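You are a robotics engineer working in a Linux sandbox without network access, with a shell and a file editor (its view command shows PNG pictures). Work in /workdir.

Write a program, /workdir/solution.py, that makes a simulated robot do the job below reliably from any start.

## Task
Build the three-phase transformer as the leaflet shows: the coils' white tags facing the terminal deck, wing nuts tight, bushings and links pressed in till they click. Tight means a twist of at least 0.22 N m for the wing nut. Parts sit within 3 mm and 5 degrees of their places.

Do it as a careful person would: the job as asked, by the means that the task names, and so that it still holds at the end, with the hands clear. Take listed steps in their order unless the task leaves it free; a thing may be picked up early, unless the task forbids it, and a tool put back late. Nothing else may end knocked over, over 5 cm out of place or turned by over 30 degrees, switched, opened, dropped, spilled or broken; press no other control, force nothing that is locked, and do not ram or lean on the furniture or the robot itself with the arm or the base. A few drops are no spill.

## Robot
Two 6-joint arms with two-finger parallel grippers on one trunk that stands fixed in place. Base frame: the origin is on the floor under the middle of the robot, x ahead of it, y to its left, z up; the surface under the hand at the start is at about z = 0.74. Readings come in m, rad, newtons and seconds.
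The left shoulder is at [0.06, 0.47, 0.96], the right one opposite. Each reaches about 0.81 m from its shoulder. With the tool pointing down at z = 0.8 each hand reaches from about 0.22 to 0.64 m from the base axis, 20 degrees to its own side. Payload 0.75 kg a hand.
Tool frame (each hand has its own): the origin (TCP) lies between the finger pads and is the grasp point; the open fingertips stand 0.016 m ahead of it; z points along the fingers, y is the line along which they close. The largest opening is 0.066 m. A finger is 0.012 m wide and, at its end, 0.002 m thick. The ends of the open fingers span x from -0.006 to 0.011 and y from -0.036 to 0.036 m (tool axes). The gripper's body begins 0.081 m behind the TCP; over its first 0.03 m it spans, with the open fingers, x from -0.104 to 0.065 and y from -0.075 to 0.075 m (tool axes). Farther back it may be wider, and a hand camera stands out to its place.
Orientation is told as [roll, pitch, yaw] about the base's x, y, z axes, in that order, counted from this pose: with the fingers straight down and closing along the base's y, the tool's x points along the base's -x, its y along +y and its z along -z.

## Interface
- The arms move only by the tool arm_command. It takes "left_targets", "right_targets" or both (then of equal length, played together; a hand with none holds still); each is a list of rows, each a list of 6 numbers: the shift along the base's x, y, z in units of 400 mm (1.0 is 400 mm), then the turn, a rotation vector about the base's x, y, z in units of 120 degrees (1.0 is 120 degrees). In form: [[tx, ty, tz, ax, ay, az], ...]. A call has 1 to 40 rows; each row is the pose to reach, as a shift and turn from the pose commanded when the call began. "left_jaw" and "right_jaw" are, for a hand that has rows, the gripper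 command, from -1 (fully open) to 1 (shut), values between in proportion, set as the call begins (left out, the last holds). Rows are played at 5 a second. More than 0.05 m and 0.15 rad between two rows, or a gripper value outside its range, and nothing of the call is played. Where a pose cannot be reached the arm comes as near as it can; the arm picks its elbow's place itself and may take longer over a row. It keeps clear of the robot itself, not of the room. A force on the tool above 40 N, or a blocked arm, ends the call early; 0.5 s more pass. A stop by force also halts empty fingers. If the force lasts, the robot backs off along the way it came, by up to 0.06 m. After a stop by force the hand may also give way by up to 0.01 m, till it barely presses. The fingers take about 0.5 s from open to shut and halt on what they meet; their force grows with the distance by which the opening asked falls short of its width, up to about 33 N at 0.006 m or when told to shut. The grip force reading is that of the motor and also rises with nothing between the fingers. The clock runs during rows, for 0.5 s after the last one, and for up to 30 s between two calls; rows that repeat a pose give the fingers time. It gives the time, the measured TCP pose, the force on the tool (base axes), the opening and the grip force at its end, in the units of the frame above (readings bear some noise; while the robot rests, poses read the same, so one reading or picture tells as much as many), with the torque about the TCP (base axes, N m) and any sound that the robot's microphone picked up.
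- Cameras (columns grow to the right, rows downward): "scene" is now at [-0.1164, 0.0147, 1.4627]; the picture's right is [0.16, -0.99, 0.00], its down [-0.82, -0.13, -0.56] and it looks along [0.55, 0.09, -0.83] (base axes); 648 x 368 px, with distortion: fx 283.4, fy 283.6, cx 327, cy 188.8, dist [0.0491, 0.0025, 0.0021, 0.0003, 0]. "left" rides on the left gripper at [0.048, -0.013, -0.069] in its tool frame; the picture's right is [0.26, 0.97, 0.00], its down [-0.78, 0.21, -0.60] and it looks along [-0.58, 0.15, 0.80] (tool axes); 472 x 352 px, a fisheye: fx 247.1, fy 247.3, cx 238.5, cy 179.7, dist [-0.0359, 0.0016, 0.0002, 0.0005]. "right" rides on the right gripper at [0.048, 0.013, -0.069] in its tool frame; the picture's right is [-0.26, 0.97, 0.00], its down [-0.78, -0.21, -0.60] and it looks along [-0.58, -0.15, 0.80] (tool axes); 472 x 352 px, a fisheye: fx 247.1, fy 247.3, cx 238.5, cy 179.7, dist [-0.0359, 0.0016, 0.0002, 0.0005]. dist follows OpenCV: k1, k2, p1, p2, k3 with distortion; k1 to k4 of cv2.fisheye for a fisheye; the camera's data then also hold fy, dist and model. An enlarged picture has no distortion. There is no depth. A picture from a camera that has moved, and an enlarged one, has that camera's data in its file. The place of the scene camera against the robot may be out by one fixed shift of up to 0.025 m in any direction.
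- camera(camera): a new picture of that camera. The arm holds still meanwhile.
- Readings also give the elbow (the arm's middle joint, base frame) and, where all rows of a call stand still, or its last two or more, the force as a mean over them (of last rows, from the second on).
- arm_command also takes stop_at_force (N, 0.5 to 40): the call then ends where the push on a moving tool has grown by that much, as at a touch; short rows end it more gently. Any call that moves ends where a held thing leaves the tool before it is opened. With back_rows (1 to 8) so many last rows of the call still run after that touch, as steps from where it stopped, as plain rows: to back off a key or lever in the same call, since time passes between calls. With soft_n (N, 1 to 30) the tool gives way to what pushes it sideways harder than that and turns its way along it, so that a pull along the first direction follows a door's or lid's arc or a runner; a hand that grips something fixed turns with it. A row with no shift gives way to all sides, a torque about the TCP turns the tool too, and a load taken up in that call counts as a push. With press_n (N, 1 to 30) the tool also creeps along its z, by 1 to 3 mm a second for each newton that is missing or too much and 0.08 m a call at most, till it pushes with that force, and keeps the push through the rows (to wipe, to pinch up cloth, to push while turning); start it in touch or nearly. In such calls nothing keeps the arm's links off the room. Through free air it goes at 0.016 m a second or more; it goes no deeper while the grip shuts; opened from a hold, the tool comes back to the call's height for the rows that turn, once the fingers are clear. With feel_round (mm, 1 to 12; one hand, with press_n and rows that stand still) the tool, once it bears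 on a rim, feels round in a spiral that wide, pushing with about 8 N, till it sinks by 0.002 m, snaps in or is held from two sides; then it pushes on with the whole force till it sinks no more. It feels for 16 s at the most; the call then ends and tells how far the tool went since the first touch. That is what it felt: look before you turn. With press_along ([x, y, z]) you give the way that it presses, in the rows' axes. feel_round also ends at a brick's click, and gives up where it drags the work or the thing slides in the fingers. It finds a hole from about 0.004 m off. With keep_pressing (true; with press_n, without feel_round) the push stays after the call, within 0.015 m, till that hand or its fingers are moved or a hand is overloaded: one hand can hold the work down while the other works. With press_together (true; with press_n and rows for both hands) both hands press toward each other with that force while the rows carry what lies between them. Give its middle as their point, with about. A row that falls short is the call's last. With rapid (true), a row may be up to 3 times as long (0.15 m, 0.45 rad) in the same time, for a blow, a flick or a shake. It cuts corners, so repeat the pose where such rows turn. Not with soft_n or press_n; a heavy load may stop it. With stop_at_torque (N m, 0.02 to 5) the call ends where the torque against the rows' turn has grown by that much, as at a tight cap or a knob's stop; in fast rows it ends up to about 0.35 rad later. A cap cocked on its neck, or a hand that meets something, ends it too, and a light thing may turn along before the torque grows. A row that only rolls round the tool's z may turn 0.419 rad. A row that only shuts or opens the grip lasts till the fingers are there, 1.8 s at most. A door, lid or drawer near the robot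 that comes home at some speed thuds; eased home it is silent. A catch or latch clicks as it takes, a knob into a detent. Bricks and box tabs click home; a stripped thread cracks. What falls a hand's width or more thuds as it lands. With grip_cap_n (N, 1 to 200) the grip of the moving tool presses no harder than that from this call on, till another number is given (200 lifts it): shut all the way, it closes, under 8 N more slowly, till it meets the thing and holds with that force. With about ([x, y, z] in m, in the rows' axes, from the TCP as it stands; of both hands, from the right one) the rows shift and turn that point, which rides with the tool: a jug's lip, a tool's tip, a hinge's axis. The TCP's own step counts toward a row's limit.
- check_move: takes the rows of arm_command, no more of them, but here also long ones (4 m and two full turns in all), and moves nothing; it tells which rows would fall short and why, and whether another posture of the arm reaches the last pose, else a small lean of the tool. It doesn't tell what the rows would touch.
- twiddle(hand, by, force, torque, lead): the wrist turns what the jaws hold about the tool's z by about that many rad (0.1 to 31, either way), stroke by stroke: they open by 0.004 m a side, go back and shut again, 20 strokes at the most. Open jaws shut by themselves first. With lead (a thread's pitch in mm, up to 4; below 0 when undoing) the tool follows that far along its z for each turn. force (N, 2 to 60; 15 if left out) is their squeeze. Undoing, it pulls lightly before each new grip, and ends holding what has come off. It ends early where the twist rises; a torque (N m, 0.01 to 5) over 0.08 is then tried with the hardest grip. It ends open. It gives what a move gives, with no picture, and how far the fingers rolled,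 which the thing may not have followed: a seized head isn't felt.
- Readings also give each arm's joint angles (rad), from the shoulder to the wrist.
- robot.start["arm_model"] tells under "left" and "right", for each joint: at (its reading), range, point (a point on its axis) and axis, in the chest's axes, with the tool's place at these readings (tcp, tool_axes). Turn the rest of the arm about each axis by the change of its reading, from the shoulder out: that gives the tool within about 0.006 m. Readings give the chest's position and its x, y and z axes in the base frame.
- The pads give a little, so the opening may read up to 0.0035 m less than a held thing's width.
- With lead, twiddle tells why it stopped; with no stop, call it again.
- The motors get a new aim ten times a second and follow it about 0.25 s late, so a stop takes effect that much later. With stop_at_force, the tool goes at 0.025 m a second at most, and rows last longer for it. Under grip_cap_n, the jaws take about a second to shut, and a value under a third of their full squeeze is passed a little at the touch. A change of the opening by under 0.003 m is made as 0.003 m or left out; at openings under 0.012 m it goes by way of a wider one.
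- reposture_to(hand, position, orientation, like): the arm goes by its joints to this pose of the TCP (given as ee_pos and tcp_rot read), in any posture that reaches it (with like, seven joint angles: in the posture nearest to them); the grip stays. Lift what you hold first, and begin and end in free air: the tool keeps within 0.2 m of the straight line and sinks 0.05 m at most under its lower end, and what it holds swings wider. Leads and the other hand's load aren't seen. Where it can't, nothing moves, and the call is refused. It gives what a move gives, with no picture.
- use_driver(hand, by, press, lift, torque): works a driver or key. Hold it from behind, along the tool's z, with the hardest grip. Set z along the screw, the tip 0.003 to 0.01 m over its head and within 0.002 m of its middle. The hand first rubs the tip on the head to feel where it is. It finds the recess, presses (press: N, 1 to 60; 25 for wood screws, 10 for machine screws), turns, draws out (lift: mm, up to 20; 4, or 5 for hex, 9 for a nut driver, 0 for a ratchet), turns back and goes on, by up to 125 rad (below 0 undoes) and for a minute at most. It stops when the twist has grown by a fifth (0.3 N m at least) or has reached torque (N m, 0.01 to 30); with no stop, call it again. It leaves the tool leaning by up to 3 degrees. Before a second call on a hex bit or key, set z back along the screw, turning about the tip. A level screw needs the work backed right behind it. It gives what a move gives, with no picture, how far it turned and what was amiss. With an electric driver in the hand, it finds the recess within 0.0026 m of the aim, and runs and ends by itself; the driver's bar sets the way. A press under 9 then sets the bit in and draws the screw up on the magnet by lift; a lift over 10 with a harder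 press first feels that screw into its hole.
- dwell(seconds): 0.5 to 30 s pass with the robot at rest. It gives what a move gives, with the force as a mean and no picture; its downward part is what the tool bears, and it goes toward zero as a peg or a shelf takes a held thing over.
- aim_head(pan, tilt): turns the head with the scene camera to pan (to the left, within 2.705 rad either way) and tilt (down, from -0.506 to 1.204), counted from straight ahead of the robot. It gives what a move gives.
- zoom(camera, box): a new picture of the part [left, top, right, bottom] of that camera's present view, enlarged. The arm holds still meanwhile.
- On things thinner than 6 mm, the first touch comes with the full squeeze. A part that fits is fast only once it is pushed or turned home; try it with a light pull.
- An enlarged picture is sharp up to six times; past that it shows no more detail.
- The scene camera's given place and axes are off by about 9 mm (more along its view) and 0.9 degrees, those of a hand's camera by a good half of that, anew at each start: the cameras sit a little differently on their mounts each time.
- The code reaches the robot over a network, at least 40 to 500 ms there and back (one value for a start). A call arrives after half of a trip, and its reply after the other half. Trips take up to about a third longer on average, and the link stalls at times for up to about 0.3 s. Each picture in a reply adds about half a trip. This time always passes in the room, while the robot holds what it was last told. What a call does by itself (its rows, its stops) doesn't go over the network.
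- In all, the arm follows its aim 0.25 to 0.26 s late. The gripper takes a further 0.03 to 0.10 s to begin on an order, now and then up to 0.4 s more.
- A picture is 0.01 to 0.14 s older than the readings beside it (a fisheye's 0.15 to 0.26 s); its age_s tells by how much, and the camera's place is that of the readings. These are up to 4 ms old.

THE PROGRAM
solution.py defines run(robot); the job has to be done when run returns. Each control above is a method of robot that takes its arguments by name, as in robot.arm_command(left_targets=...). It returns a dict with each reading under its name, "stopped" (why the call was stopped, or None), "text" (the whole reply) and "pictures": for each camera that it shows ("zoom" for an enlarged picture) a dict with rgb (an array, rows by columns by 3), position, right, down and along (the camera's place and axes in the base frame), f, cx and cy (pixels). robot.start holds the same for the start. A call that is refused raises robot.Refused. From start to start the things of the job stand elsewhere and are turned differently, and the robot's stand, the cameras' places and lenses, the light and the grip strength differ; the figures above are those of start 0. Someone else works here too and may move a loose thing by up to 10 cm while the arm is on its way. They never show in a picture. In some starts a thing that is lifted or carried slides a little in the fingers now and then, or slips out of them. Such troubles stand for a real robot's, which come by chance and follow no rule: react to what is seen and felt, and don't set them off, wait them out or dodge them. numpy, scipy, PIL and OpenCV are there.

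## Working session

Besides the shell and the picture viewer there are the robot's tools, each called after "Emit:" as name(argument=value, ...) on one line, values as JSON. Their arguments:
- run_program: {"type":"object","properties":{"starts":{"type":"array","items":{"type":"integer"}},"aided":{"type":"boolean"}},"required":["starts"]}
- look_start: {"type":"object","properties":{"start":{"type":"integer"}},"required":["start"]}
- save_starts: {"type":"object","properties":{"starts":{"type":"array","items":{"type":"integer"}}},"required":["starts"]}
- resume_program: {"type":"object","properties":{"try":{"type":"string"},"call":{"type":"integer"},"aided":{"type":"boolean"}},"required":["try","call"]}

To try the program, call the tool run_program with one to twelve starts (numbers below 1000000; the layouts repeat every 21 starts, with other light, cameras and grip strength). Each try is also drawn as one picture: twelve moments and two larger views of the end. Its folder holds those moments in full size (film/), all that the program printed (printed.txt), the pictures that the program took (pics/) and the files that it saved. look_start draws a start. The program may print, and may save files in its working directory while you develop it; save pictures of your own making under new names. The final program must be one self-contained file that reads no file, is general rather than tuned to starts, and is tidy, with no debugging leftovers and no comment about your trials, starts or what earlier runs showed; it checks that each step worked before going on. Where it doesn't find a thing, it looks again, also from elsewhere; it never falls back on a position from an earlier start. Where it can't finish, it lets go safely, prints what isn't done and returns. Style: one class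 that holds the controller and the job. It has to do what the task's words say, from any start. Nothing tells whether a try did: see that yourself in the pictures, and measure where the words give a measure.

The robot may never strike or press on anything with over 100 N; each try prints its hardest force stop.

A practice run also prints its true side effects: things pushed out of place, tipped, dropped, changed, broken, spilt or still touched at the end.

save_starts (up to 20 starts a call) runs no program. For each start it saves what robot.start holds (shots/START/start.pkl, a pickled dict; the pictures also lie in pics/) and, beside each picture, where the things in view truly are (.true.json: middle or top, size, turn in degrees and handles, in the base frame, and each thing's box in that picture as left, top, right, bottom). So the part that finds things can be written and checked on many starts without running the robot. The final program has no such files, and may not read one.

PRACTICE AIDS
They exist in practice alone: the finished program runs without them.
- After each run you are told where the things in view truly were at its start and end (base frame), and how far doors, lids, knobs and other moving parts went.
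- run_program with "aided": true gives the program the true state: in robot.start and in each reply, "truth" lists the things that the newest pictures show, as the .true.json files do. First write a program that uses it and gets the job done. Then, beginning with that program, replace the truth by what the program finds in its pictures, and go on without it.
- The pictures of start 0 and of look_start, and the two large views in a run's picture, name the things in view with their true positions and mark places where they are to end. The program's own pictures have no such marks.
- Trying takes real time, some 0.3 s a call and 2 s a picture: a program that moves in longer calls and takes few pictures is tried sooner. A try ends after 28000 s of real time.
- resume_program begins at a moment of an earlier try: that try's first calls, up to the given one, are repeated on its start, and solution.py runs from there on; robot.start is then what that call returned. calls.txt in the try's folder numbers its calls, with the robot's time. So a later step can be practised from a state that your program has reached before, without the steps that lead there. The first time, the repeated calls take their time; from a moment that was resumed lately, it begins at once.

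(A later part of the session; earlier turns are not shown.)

```bash
cd /workdir && wc -l src/*.py
```

```text
    37 src/consts.py
   332 src/control.py
   147 src/finding.py
    86 src/grips.py
   122 src/handling.py
    10 src/head.py
   109 src/job.py
   140 src/kin.py
   115 src/models.py
   168 src/mounting.py
   176 src/planning.py
   151 src/shapes.py
    92 src/survey.py
   188 src/vision.py
  1873 total
```

```bash
cd /workdir && cat src/head.py src/kin.py src/consts.py src/grips.py
```

```text
from functools import cache
from itertools import product
from types import SimpleNamespace

import cv2
import numpy as np
from scipy.optimize import least_squares
from scipy.spatial import ConvexHull
from scipy.spatial.transform import Rotation

# ---------------------------------------------------------------- frames

X, Y, Z = np.eye(3)
DOWN = np.diag([-1.0, 1.0, -1.0])


def turn(vector):
    return Rotation.from_rotvec(vector).as_matrix()


def turn_of(matrix):
    return Rotation.from_matrix(matrix[:3, :3]).as_rotvec()


def spin(axis, angle):
    c, s = np.cos(angle), np.sin(angle)
    i, j = (axis + 1) % 3, (axis + 2) % 3
    m = np.zeros(np.shape(angle) + (3, 3))
    m[..., axis, axis], m[..., i, i], m[..., i, j], m[..., j, i], m[..., j, j] = 1, c, -s, s, c
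    return m


def pose(position=(0, 0, 0), rotation=np.eye(3)):
    m = np.zeros(max(np.shape(position)[:-1], rotation.shape[:-2]) + (4, 4))
    m[..., :3, :3], m[..., :3, 3], m[..., 3, 3] = rotation, position, 1
    return m


def inverse(m):
    return pose(-m[:3, :3].T @ m[:3, 3], m[:3, :3].T)


def apply(m, points):
    return np.asarray(points) @ m[:3, :3].T + m[:3, 3]


def unit(v):
    return v / np.maximum(np.linalg.norm(v, axis=-1, keepdims=True), 1e-12)


def wrap(angle):
    return (angle + np.pi) % (2 * np.pi) - np.pi


def aimed(yaw, tilt):
    """Tool axes for fingers that lean by tilt from straight down toward the heading yaw."""
    return spin(2, yaw) @ spin(1, -tilt) @ DOWN


# ---------------------------------------------------------------- arms

SIDE = {"left": -1.0, "right": 1.0}
SHOULDER = {"left": np.array([0.06, 0.47, 0.96]), "right": np.array([0.06, -0.47, 0.96])}
UPPER, ELBOW_SET, FOREARM, HAND = 0.30585, 0.19595, 0.3, 0.1997
LOW = np.array([-3.054, -1.815, 0.035, -3.054, -1.833, -3.054])
HIGH = np.array([3.054, 1.222, 3.107, 3.054, 2.199, 3.054])
STIFFNESS = np.array([43.0, 265.0, 227.0, 78.0, 37.0, 10.4])
PLAY = np.array([1.0, 3.9, 0.6, 2.5, 2.5, 3.5]) * 1e-3
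RUB = np.array([0.0, 0.5, 0.7, 0.0, 0.0, 0.0])


def chain(hand, q):
    """Tool pose, and a point and the direction of each joint's axis."""
    s, start = SIDE[hand], SHOULDER[hand]
    r1 = spin(2, s * q[0])
    elbow = start + r1 @ spin(1, q[1] + ELBOW_SET) @ Z * UPPER
    r3 = r1 @ spin(1, q[1] + q[2])
    wrist = elbow + r3[:, 2] * FOREARM
    r4 = r3 @ spin(2, s * q[3])
    r6 = r4 @ spin(1, q[4]) @ spin(2, s * q[5])
    points = np.array([start, start, elbow, wrist, wrist, wrist])
    axes = np.array([s * Z, r1[:, 1], r1[:, 1], s * r3[:, 2], r4[:, 1], s * r6[:, 2]])
    return pose(wrist + r6[:, 2] * HAND, r6), points, axes


def solve_arm(hand, tools):
    """Joint angles for one tool pose or many, with the elbow up and the wrist bent forward."""
    s = SIDE[hand]
    v = tools[..., :3, 3] - tools[..., :3, 2] * HAND - SHOULDER[hand]
    far = np.linalg.norm(v, axis=-1)
    bend = np.arccos(np.clip((far ** 2 - UPPER ** 2 - FOREARM ** 2) / (2 * UPPER * FOREARM), -1, 1))
    heading = np.arctan2(v[..., 1], v[..., 0])
    lean = np.arccos(v[..., 2] / far) - np.arctan2(FOREARM * np.sin(bend), UPPER + FOREARM * np.cos(bend))
    m = np.swapaxes(spin(2, heading) @ spin(1, lean + bend), -1, -2) @ tools[..., :3, :3]
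    return np.stack([s * heading, lean - ELBOW_SET, bend + ELBOW_SET, s * np.arctan2(m[..., 1, 2], m[..., 0, 2]),
                     np.arccos(np.clip(m[..., 2, 2], -1, 1)), s * np.arctan2(m[..., 2, 1], -m[..., 2, 0])], -1)


def jacobian(hand, q, point=None):
    tool, points, axes = chain(hand, q)
    return np.vstack([np.cross(axes, (tool[:3, 3] if point is None else point) - points).T, axes.T])


def droop(hand, q, load=0.0):
    """How far the weight of the arm and its load bends each soft joint, and the play that friction leaves it."""
    tool, points, axes = chain(hand, q)
    weights = [(points[2], 2, 14.0), (points[3] + 0.08 * tool[:3, 2], 6, 5.0), (tool[:3, 3], 6, load)]
    bent = sum((np.cross(at - points, -weight * Z) * axes).sum(1) * (np.arange(6) < bearers)
               for at, bearers, weight in weights) / STIFFNESS
    return bent, PLAY + RUB * np.abs(bent)


def strain(hand, q, load):
    """The moment that the shoulder bears."""
    return droop(hand, q, load)[0][1] * STIFFNESS[1]


def shoulder_held(hand, q, angle):
    """The posture with the shoulder at this angle instead, and the tool at the same height and slant."""
    height = UPPER * (np.cos(q[1] + ELBOW_SET) - np.cos(angle + ELBOW_SET)) + FOREARM * np.cos(q[1] + q[2])
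    other = np.r_[q[0], angle, np.arccos(np.clip(height / FOREARM, -1, 1)) - angle, q[3:]]
    tool, points, _ = chain(hand, q)
    return solve_arm(hand, pose(chain(hand, other)[1][3] - points[3]) @ tool)


def awkwardness(hand, tools, slack=0.0):
    """A cost for each tool pose; infinite out of reach and too near a joint's limit or a singular posture."""
    q = solve_arm(hand, tools)
    bend, wrist = q[..., 2] - ELBOW_SET, q[..., 4]
    room = (np.minimum(q - LOW, HIGH - q) * [1, 4, 1, 1, 1, 1]).min(-1)
    cost = 3 * np.maximum(0.6 - bend, 0) + 2 * np.maximum(0.5 - wrist, 0) + 2 * np.maximum(0.4 - room, 0)
    return np.where(np.minimum(np.minimum(bend, wrist) - 0.1, room) < 0.15 - slack, np.inf, cost + 0.1 * q[..., 3] ** 2)


def permitted(q):
    """The nearest posture that keeps off the joints' limits, the stretched elbow and the straight wrist."""
    return np.clip(q, np.maximum(LOW + 0.1, [-4, -4, 0.4, -4, 0.2, -4]), HIGH - [0.1, 0.0, 0.1, 0.1, 0.1, 0.1])


def between(first, last, share):
    """The pose that share of the way from first to last."""
    return pose(first[:3, 3] + share * (last - first)[:3, 3],
                turn(share * turn_of(last[:3, :3] @ first[:3, :3].T)) @ first[:3, :3])


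def joint_steps(hand, first, last, stride=0.028, swing=0.11):
    """Joint angles on the straight way between two postures, so close that the tool makes short steps."""
    rates = [jacobian(hand, first + share * (last - first)) @ (last - first) for share in (0, 0.25, 0.5, 0.75, 1)]
    count = int(max(max(np.linalg.norm(r[:3]) / stride, np.linalg.norm(r[3:]) / swing) for r in rates)) + 1
    return [first + (last - first) * (i + 1) / count for i in range(count)]

ROW_UNITS = np.array([0.4] * 3 + [np.radians(120)] * 3)
WEIGHTS = {"yoke": 6.3, "inner": 1.5, "green": 2.5, "yellow": 2.5, "red": 2.5}
SHOULDER_STRENGTH = 9.2
TIGHT = 0.45
STAND_OFF, LIFT, HOVER = 0.045, 0.035, 0.012
PARKED = {hand: solve_arm(hand, pose((0.22, -side * 0.55, 1.12), DOWN)) for hand, side in SIDE.items()}
RELAY_COST = 2.5
ASIDES = (0.0, 0.012, -0.012, 0.024, -0.024)
CUBE = np.array(list(product((-1, 1), repeat=3)))
COILS = ("green", "yellow", "red")
WALLS = {"ring": 0.0208, "inner": 0.0165, **dict.fromkeys(COILS, 0.0248)}
TURNED = COILS + ("ring", "inner", "bushing")
HALF_TURN = [pose(), pose(rotation=spin(2, np.pi))]
ROUND = [pose(rotation=spin(2, angle)) for angle in np.arange(24) * np.pi / 12]


def kind_of(count, paint, ups, copies):
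    """How many the kit holds, the paint to seek, the ways it can lie (its own direction that is up), its symmetry."""
    return SimpleNamespace(count=count, paint=PAINTS.index(paint), ups=ups, copies=np.array(copies))


KIT = {**{paint: kind_of(1, paint, [Z, Y, -Z], [pose()]) for paint in COILS},
       "inner": kind_of(3, "copper", [Z, Y], ROUND), "ring": kind_of(3, "tan", [Z], ROUND),
       "rest": kind_of(1, "tan", [Z], HALF_TURN), "link": kind_of(2, "blue", [Y, X, -Z], HALF_TURN),
       "bushing": kind_of(3, "white", [Y, Z], ROUND), "nut": kind_of(2, "brass", [Y, Z], HALF_TURN),
       "yoke": kind_of(1, "grey", [Z, Y], HALF_TURN)}


def heaviness(hand, kind, where):
    """The cost of holding a heavy part far out."""
    return 2 * WEIGHTS.get(kind, 0.0) * max(np.linalg.norm((where[:3, 3] - SHOULDER[hand])[:2]) - 0.54, 0)


def require(condition, trouble):
    if not condition:
        raise RuntimeError(trouble)
# ---------------------------------------------------------------- grips and seats

WIDEST = 0.066


def pinches(width, point, depth, yaws=(0,), cost=0.0):
    """Tool poses in a part's frame that close on it across the yaw, with the pads that deep over the point (mm)."""
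    pad = pose(np.array([-2.5, 0, -depth]) * MM)
    return [(pose(np.array(point) * MM, aimed(yaw, tilt)) @ pad, width * MM, cost)
            for yaw in yaws for tilt in np.radians(np.arange(-175, 180, 10))]


@cache
def grips_of(kind):
    """The ways to hold a part that keep the rest of the gripper off it."""
    quarter, all_round = (np.pi / 2,), np.arange(24) * np.pi / 12
    found = {"ring": lambda: pinches(56, (0, 0, 9), 11),
             "inner": lambda: pinches(39, (0, 0, 54), 10) + pinches(39, (0, 0, 32), 9, cost=0.3),
             "yoke": lambda: pinches(24, (0, 0, 13), 9),
             "nut": lambda: pinches(36, (0, 0, 15), 12, quarter),
             "bushing": lambda: pinches(25.6, (0, 0, 27), 11),
             "link": lambda: pinches(36, (0, 0, 16), 13, quarter)}.get(
        kind, lambda: pinches(58, (0, 0, 47), 11, all_round))()
    usable = []
    for tool, width, cost in found:
        points, margins = gripper_skin("right", int(min(width / MM + 8, 66)))
        if clearance(apply(tool, points), margins, [(SHAPES[kind], pose())]) > 0:
            usable.append((tool, width, cost))
    tools, widths, costs = map(np.array, zip(*usable))
    return SimpleNamespace(tools=tools, widths=widths, costs=costs)


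@cache
def skin_of(kind, spacing=0.008):
    return skin(SHAPES[kind].solids, spacing)


def rough_pinches(tools, part, span):
    """Centre these tool poses on what lies within span of them; returns them, the widths and how unsure each hold is."""
    middle, points = middle_of(part), apply(part.where, skin_of(part.kind, 0.0015 + 0.025 * SHAPES[part.kind].reach))
    points = points[np.linalg.norm((points - middle)[:, :2], axis=1) < 0.045]
    local = (points - tools[:, None, :3, 3]).astype(np.float32) @ tools[:, :3, :3].astype(np.float32)
    back = 0.016 - local[..., 2]
    inside = np.minimum(back, 0.005 + 0.3 * back - np.abs(local[..., 0] - 0.0025))
    inside[(back > 0.036) | (np.abs(local[..., 1]) > span)] = -1
    reaches, slopes, touches = [], [], []
    for side in (1, -1):
        rim, pad, core = (np.where(inside > margin, side * local[..., 1] - 0.095 * back, -1)
                          for margin in (-0.0015, 0.0, 0.003))
        near = pad > pad.max(1, keepdims=True) - 0.0007
        reaches.append(pad.max(1))
        slopes.append((rim.max(1) - core.max(1)) / 0.0045)
        touches.append((local * near[..., None]).sum(1) / near.sum(1, keepdims=True))
    widths, slope = reaches[0] + reaches[1], np.maximum(*slopes)
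    skew = np.linalg.norm((touches[0] - touches[1])[:, ::2], axis=1) / np.maximum(widths, 0.005)
    held = (tools @ pose((touches[0] + touches[1]) / 2))[:, :3, 3]
    lever = np.linalg.norm((held - middle)[:, :2], axis=1) * WEIGHTS.get(part.kind, 0.5)
    sound = (widths > 0.005) & (widths < 0.0595) & (slope < 0.7) & (skew < 1.1) & (lever < 0.06)
    return (tools @ pose(np.outer(reaches[0] - reaches[1], Y) / 2), widths,
            np.where(sound, 2 * sum(slopes) + 2 * skew + 25 * lever, np.inf))


def seat(kind, x, y, z, entry, yaw=None, releases=((0, 0),)):
    """A part's place on the base and the height of what it is threaded over (mm).

    It may be let go in any of the listed ways: so many mm short of its place and leaning by so many degrees.
    """
    where = pose(np.array([x, y, z]) * MM, spin(2, yaw or 0.0))
    ways = [SimpleNamespace(where=nudged(where, np.radians([0, 0, 0, 0, -lean, 0]), apply(where, 0.003 * Z)),
                            gap=gap * MM, lean=lean, cost=0.06 * gap + 0.4 * lean + 3 * (lean > 0)) for gap, lean in releases]
    mouth = z + 64 if kind in COILS else LIMB_TOP if kind in ("ring", "inner") else entry
    return SimpleNamespace(kind=kind, where=where, rise=(entry - z) * MM, mouth=(mouth - z) * MM, releases=ways,
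                           copies=np.array(ROUND) if yaw is None else KIT[kind].copies,
                           fast=kind not in ("nut", "bushing", "link"))


def seats_in_order():
    limbs = [(0, LIMB_TOP), (PITCH, STUD_TOP), (-PITCH, STUD_TOP)]
    slides = [(gap, 0) for gap in (0, 15, 30, 45, 60)]
    return ([seat("ring", 0, y, LIMB_FOOT, top, None, slides) for y, top in limbs]
            + [seat("inner", 0, y, LIMB_FOOT + 11, top, None, slides[:4]) for y, top in limbs]
            + [seat(kind, 0, y, LIMB_FOOT + 11, top, np.pi, slides[:4]) for kind, (y, top) in zip(COILS, limbs)]
            + [seat("yoke", 0, 0, LIMB_TOP, STUD_TOP, np.pi / 2, [(0, 0), (19, 5), (22, 10), (24, 15), (25, 20)])]
            + [seat("nut", 0, y, LIMB_TOP + 21, STUD_TOP) for y in (PITCH, -PITCH)]
            + [seat("bushing", PIN_X, y, DECK, PIN_TOP) for y in (0, PITCH, -PITCH)]
            + [seat("link", SOCKET_X, y, SOCKET_TOP, SOCKET_TOP + 8.3, np.pi / 2) for y in (34, -34)])
```

```bash
cd /workdir && cat src/control.py
```

```text
class TransformerBuilder:
    """Drives the two arms and builds the transformer."""

    def __init__(self, robot):
        self.robot = robot
        self.lenses = robot.start["pictures"]
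        self.gains = {}
        self.scene_fix = pose()
        self.base = None
        self.fixtures = [PLATFORM]
        self.parts = []
        self.seats = seats_in_order()
        self.top = None
        self.sightings = []
        self.sounds = []
        self.phantoms = []
        self.doubts = {kind: np.zeros(len(grips_of(kind).costs)) for kind in KIT if kind != "rest"}
        self.random = np.random.default_rng(0)
        self.arms = [SimpleNamespace(hand=hand, offsets=np.zeros(6), strength=SHOULDER_STRENGTH, held=None, grip=None,
                                     mount=None, lens=None) for hand in SIDE]
        self.take_readings(robot.start)
        for arm in self.arms:
            arm.command = arm.motors - droop(arm.hand, arm.motors)[0]
            arm.lean = np.zeros(6)

    # ------------------------------------------------------------ readings

    def call(self, name, **arguments):
        reply = getattr(self.robot, name)(**arguments)
        if "left_ee_pos" in reply:
            self.take_readings(reply)
        if reply.get("heard"):
            self.sounds.append(reply["heard"])
        return reply

    def take_readings(self, reply):
        for arm in self.arms:
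            hand = arm.hand
            arm.motors = np.delete(reply[hand + "_joint angles"], 2)
            rotation = Rotation.from_euler("xyz", reply[hand + "_tcp_rot"]).as_matrix() @ DOWN
            self.fit_motors(arm, pose(reply[hand + "_ee_pos"], rotation), 0.0006)
            arm.opening = reply[hand + "_width"]
            arm.force, arm.torque = np.array(reply[hand + "_ft_force"]), np.array(reply[hand + "_torque"])

    @staticmethod
    def fit_motors(arm, reported, spread):
        """Refine the joint angles, known to within spread, by a reported tool pose."""
        now, rates = chain(arm.hand, arm.motors)[0], jacobian(arm.hand, arm.motors)
        weighted = rates.T @ belief(0.12, 0.03)
        arm.motors = arm.motors + np.linalg.solve(weighted @ rates + np.eye(6) / spread ** 2,
                                                  weighted @ offset(reported, now, now[:3, 3]))

    @staticmethod
    def joints(arm):
        return arm.motors + arm.offsets

    def tool(self, arm):
        return chain(arm.hand, self.joints(arm))[0]

    @staticmethod
    def load(arm):
        return WEIGHTS.get(arm.held.kind, 0.0) if arm.held else 0.0

    def overtaxed(self, arm, q, spare=0.0):
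        """Whether in this posture the shoulder can hold and lower the load, but not raise it."""
        return self.load(arm) > 0 and strain(arm.hand, q, self.load(arm)) > arm.strength - spare

    # ------------------------------------------------------------ moving

    def follow(self, arm, path, press=0.0, touching=False, rest=1, **options):
        """Drive the joints through these angles, allowing for droop and friction and bearing down with press newtons.

        Returns the reason for an early stop, or None.
        """
        hand, load, commands, stopped = arm.hand, self.load(arm), [], None
        first = before = self.joints(arm)
        for q in path:
            bent, play = droop(hand, q, load - press)
            if not press:
                arm.lean = np.where(np.abs(q - before) > 3e-4, np.sign(q - before), arm.lean)
            last = commands[-1] if commands else arm.command
            commands += joint_steps(hand, last, q - arm.offsets - bent + arm.lean * play, 0.048, 0.14)
            before = q
        commands += commands[-1:] * rest
        while commands and not stopped:
            origin, batch, commands = chain(hand, arm.command)[0], commands[:40], commands[40:]
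            rows = [offset(chain(hand, c)[0], origin, origin[:3, 3]) / ROW_UNITS for c in batch]
            stopped = self.call("arm_command", **{hand + "_targets": np.array(rows).tolist()}, **options)["stopped"]
            arm.command = batch[-1]
        now = self.joints(arm)
        bent, play = droop(hand, now, load)
        if stopped:
            arm.command, arm.lean = arm.motors - bent, np.zeros(6)
        elif not touching:
            driven = (np.abs(now - first) > 0.003) & (arm.lean != 0)
            arm.command = np.where(driven, arm.motors - bent + arm.lean * play, arm.command)
        if load and now[1] - path[-1][1] > 0.03 and (not stopped or "blocked" in stopped):
            arm.strength = np.clip(strain(hand, now, load) - 0.3, SHOULDER_STRENGTH - 1.5, arm.strength)
        if arm.held and arm.opening < 0.0015:
            self.forget(arm.held)
            arm.held = None
            raise RuntimeError("the part slipped out of the fingers")
        return stopped

    def line(self, arm, goal, stride=0.012):
        """Joint angles along the straight way to a pose; None where it leaves the arm's reach.

        Where the shoulder is too weak to rise, the elbow keeps the height and the tool strays outward.
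        """
        hand, start, path = arm.hand, self.tool(arm), [self.joints(arm)]
        span = offset(goal, start, start[:3, 3])
        count = int(max(np.linalg.norm(span[:3]) / stride, np.linalg.norm(span[3:]) / 0.1)) + 1
        for i in range(count):
            tool = between(start, goal, (i + 1) / count)
            q = solve_arm(hand, tool)
            held = shoulder_held(hand, q, path[-1][1])
            path.append(held if q[1] < path[-1][1] and self.overtaxed(arm, held) else q)
            if np.isinf(awkwardness(hand, np.array([tool, chain(hand, path[-1])[0]]), 0.12)).any():
                return None
        return path[1:]

    def glide(self, arm, goal, stride=0.012, **options):
        """Move straight to a pose; True if nothing stopped the arm."""
        path = self.line(arm, goal, stride)
        return path is not None and not self.follow(arm, path, **options)

    def set_jaws(self, arm, opening):
        jaw = float(np.clip(1 - opening / 0.033, -1, 1))
        self.call("arm_command", **{arm.hand + "_targets": [[0.0] * 6] * 2, arm.hand + "_jaw": jaw})

    # ------------------------------------------------------------ finding a way

    def things(self, without=None):
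        """Every shape that stands in the room, with its pose."""
        held = [arm.held for arm in self.arms]
        parts = [p for p in self.parts if p is not without and not any(p is h for h in held)]
        return self.fixtures + [(BASE, self.base)] + [(SHAPES[p.kind], p.where) for p in parts]

    @staticmethod
    def room(arm, q, opening, things, limit, load=None):
        """How clear the gripper, the forearm and a load's points stay of these things, and of the table."""
        points, margins = gripper_skin(arm.hand, int(np.ceil(opening / MM / 2)) * 2)
        if load is not None:
            points, margins = np.vstack([points, load]), np.r_[margins, np.full(len(load), 0.002)]
        tool, joints, _ = chain(arm.hand, q)
        points = apply(tool, points)
        above = (points[:, 2] - TABLE - margins).min()
        if above < -0.01:
            return above, above
        forearm = clearance(np.linspace(joints[2], joints[3], 12), np.full(12, 0.035), things, limit)
        return clearance(points, margins, things, forearm), above

    def way_test(self, arm, ends, room):
        """A test of whether the way between two postures keeps that room from things, or less of it near the ends."""
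        hand, things = arm.hand, self.things()
        load = apply(arm.grip, skin_of(arm.held.kind)) if arm.held else None

        def room_at(q):
            return min(self.room(arm, q, arm.opening, things, room, load))

        gaps = [(chain(hand, q)[0][:3, 3], room_at(q)) for q in ends]

        def free(first, last):
            steps = joint_steps(hand, first, last, 0.014, 0.08)
            if last[1] < first[1] - 0.003 and any(self.overtaxed(arm, q) for q in [first] + steps):
                return False
            for q in steps:
                place = chain(hand, q)[0][:3, 3]
                wanted = min(gap - 0.001 + 0.1 * np.linalg.norm(place - end) for end, gap in gaps)
                if room_at(q) < min(wanted, 0.9 * room):
                    return False
            return True

        return free

    def route(self, arm, goal, room):
        """Joint angles along a free way to a posture; None if none is found."""
        start = self.joints(arm)
        free = self.way_test(arm, (start, goal), room)

        def raised(q, lift, fold, jitter=0.0):
            return permitted(q + [0, -lift - 0.5 * fold, fold, 0, 0, 0] + jitter * self.random.normal(size=6))

        ways = [(0, 0, 0), (0.1, 0, 0), (0.2, 0, 0), (0.33, 0, 0), (0.15, 0.3, 0), (0.3, 0.3, 0), (0.45, 0.1, 0)]
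        ways += [(self.random.uniform(0.05, 0.6), self.random.uniform(-0.2, 0.6), 0.08) for _ in range(35)]
        exits, entries = [], []
        for way in ways:
            out, into = (raised(q, *way) if way[0] else q for q in (start, goal))
            new_exits = [out] if free(start, out) else []
            new_entries = [into] if free(into, goal) else []
            pairs = list(product(new_exits, entries)) + list(product(exits + new_exits, new_entries))
            exits, entries = exits + new_exits, entries + new_entries
            for out, into in pairs[-6:]:
                if free(out, into):
                    legs = [(start, out), (out, into), (into, goal)]
                    return [q for a, b in legs if a is not b for q in joint_steps(arm.hand, a, b) + [b]]
        return None

    def ease_shoulder(self, arm, room):
        """Lift the load with the elbow and swing it inward with the wrist, till the shoulder can raise it."""
        start = self.joints(arm)
        free = self.way_test(arm, [start], room)
        swings = self.random.uniform((-0.4, 0, -0.35, -0.9, 0.2, -0.4), (0.4, 0, 0, 0.9, 1.8, 0.4), (400, 6))
        for swing in sorted(swings, key=np.linalg.norm):
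            high, near = permitted(start + swing * [0, 0, 1, 0, 0, 0]), permitted(start + swing)
            if not self.overtaxed(arm, near, 0.5) and free(start, high) and free(high, near):
                return not self.follow(arm, joint_steps(arm.hand, start, high, 0.02) + joint_steps(arm.hand, high, near))
        return False

    def travel(self, arm, goal, room=0.012):
        """Go to a posture through free air; True on arrival."""
        path = self.route(arm, goal, room)
        if path is None and self.overtaxed(arm, self.joints(arm), 0.3) and self.ease_shoulder(arm, room):
            path = self.route(arm, goal, room)
        return path is not None and not self.follow(arm, path, rest=0)

    def parked(self, arm):
        return np.abs(PARKED[arm.hand] - self.joints(arm)).max() < 0.15

    def park(self, arm):
        goal = PARKED[arm.hand]
        if self.parked(arm):
            return True
        if self.base is None:
            return not self.follow(arm, joint_steps(arm.hand, self.joints(arm), goal))
        return self.travel(arm, goal)

    # ------------------------------------------------------------ looking

    def scene_view(self, points):
        """An enlarged picture of these points from the head."""
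        lens = self.lenses["scene"]
        box = frame_box(lens, self.scene_fix @ camera_pose(lens), points)
        picture = self.call("zoom", camera="scene", box=box.tolist())["pictures"]["zoom"]
        if "scene" not in self.gains:
            self.gains["scene"] = table_gains(picture["rgb"])
        return make_view(picture, self.scene_fix @ camera_pose(picture), self.gains["scene"])

    def hand_view(self, arm, points):
        """An enlarged picture of these points from the hand."""
        box = frame_box(self.lenses[arm.hand], self.tool(arm) @ arm.lens, points)
        picture = self.call("zoom", camera=arm.hand, box=box.tolist())["pictures"]["zoom"]
        self.fit_motors(arm, camera_pose(picture) @ inverse(arm.mount), 0.02)
        return make_view(picture, self.tool(arm) @ arm.lens, self.gains[arm.hand])

    def blockers(self, without=None):
        """What may hide an outline: the parts, the fingers and what they hold."""
        found = [(body, where, 0.001) for body, where in self.things(without)[len(self.fixtures):]]
        for arm in self.arms:
            found.append((fingers_shape(round(arm.opening / MM)), self.tool(arm), 0.001))
            if arm.held and arm.held is not without:
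                found.append((SHAPES[arm.held.kind], self.tool(arm) @ arm.grip, 0.002))
        return [entry for entry in found if entry[0] is not without]

    # ------------------------------------------------------------ calibration

    def calibrate_lens(self, arm):
        """Find where the hand's camera truly sits, by the fingers in its picture."""
        self.follow(arm, [self.joints(arm)], rest=0)
        self.set_jaws(arm, 0.04)
        picture = self.call("zoom", camera=arm.hand, box=[118, 70, 358, 290])["pictures"]["zoom"]
        before = chain(arm.hand, arm.motors)[0]
        self.call("dwell", seconds=0.5)
        arm.mount = inverse(between(before, chain(arm.hand, arm.motors)[0], 0.5)) @ camera_pose(picture)
        self.gains[arm.hand] = table_gains(self.lenses[arm.hand]["rgb"])
        view, fingers = make_view(picture, arm.mount, self.gains[arm.hand]), shape(*finger_pieces(arm.opening))
        found = refine([view], fingers, slide(view, fingers, pose(), 0.012)[0], pose(), belief(5, 0.5), (),
                       (14, 10, 6, 4, 3, 3))
        arm.lens = inverse(found.where) @ arm.mount
        return found.score

    def sight_base(self, arm, radius):
        """Look at the base from the hand and keep the sighting for the calibration."""
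        view = self.hand_view(arm, apply(self.base, BASE.corners * 1.15))
        others, where = self.blockers(BASE), self.base
        for reach in (radius, radius / 4):
            where = slide(view, BASE, where, reach, others)[0]
        found = refine([view], BASE, where, where, belief(20, 4), others, (12, 10, 8, 6, 4, 3, 3))
        if found.score > 0.55 and found.support > 120:
            self.sightings.append((arm, arm.motors, inverse(found.where) @ self.tool(arm)))
            self.fit_offsets()
        return found

    def fit_offsets(self):
        """Fit the joints' zero errors and the base's place to all sightings."""
        guess = self.base

        def placed(x):
            return pose((*(guess[:2, 3] + x[:2]), TABLE), spin(2, x[2] + turn_of(guess)[2]))

        def misses(x):
            offsets, rows = dict(zip(SIDE, x[3:].reshape(2, 6))), []
            for arm, motors, tool_in_base in self.sightings:
                tool = chain(arm.hand, motors + offsets[arm.hand])[0]
                rows.append(offset(placed(x) @ tool_in_base, tool, tool[:3, 3]) / ([0.0006] * 3 + [0.003] * 3))
            return np.r_[np.ravel(rows), x / np.r_[0.03, 0.03, 0.1, np.tile([0.01, 0.02, 0.02, 0.06, 0.06, 0.1], 2)]]

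        start = np.r_[np.zeros(3), self.arms[0].offsets, self.arms[1].offsets]
        best = least_squares(misses, start, loss="soft_l1", f_scale=2.0, x_scale=0.01).x
        self.base = placed(best)
        for arm, offsets in zip(self.arms, best[3:].reshape(2, 6)):
            arm.offsets = offsets

    def outlooks(self, arm, point, tilts):
        """Postures, with the tool's tilt in this range, from which the hand's camera looks at the point."""
        side, things, found = SIDE[arm.hand], self.things(), []
        for _ in range(1500):
            heading, tilt, roll, distance = self.random.uniform((-0.5, tilts[0], -0.5, 0.18), (1.7, tilts[1], 0.5, 0.3))
            rotation = spin(2, side * heading) @ spin(1, -tilt) @ spin(0, roll) @ DOWN
            sight = rotation @ arm.lens[:3, :3] @ unit(np.r_[self.random.uniform((-0.35, -0.4), (0.35, 0.0)), 1])
            tool = pose(point - distance * sight - rotation @ arm.lens[:3, 3], rotation)
            q = solve_arm(arm.hand, tool)
            if awkwardness(arm.hand, tool) < 1.0 and min(self.room(arm, q, WIDEST, things, 0.04)) > 0.035:
                found.append(q)
        return np.array(found)

    def calibrate_arm(self, arm):
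        """Look at the base with the wrist in postures as unlike as may be."""
        self.set_jaws(arm, WIDEST)
        found = self.outlooks(arm, apply(self.base, (-0.04, 0, 0.05)), (-0.1, 1.1))
        chosen = [found[np.argmin(np.linalg.norm(found - found.mean(0), axis=1))]]
        while len(chosen) < 8:
            chosen.append(found[np.argmax(np.linalg.norm(found[:, None] - np.array(chosen), axis=2).min(1))])
        for q in chosen[:1] + sorted(chosen[1:], key=lambda q: q[3]):
            if self.travel(arm, q, 0.035):
                self.sight_base(arm, 0.012 if self.sighted(arm) > 1 else 0.035)
        return self.sighted(arm) >= 4

    def sighted(self, arm):
        return sum(entry[0] is arm for entry in self.sightings)
```

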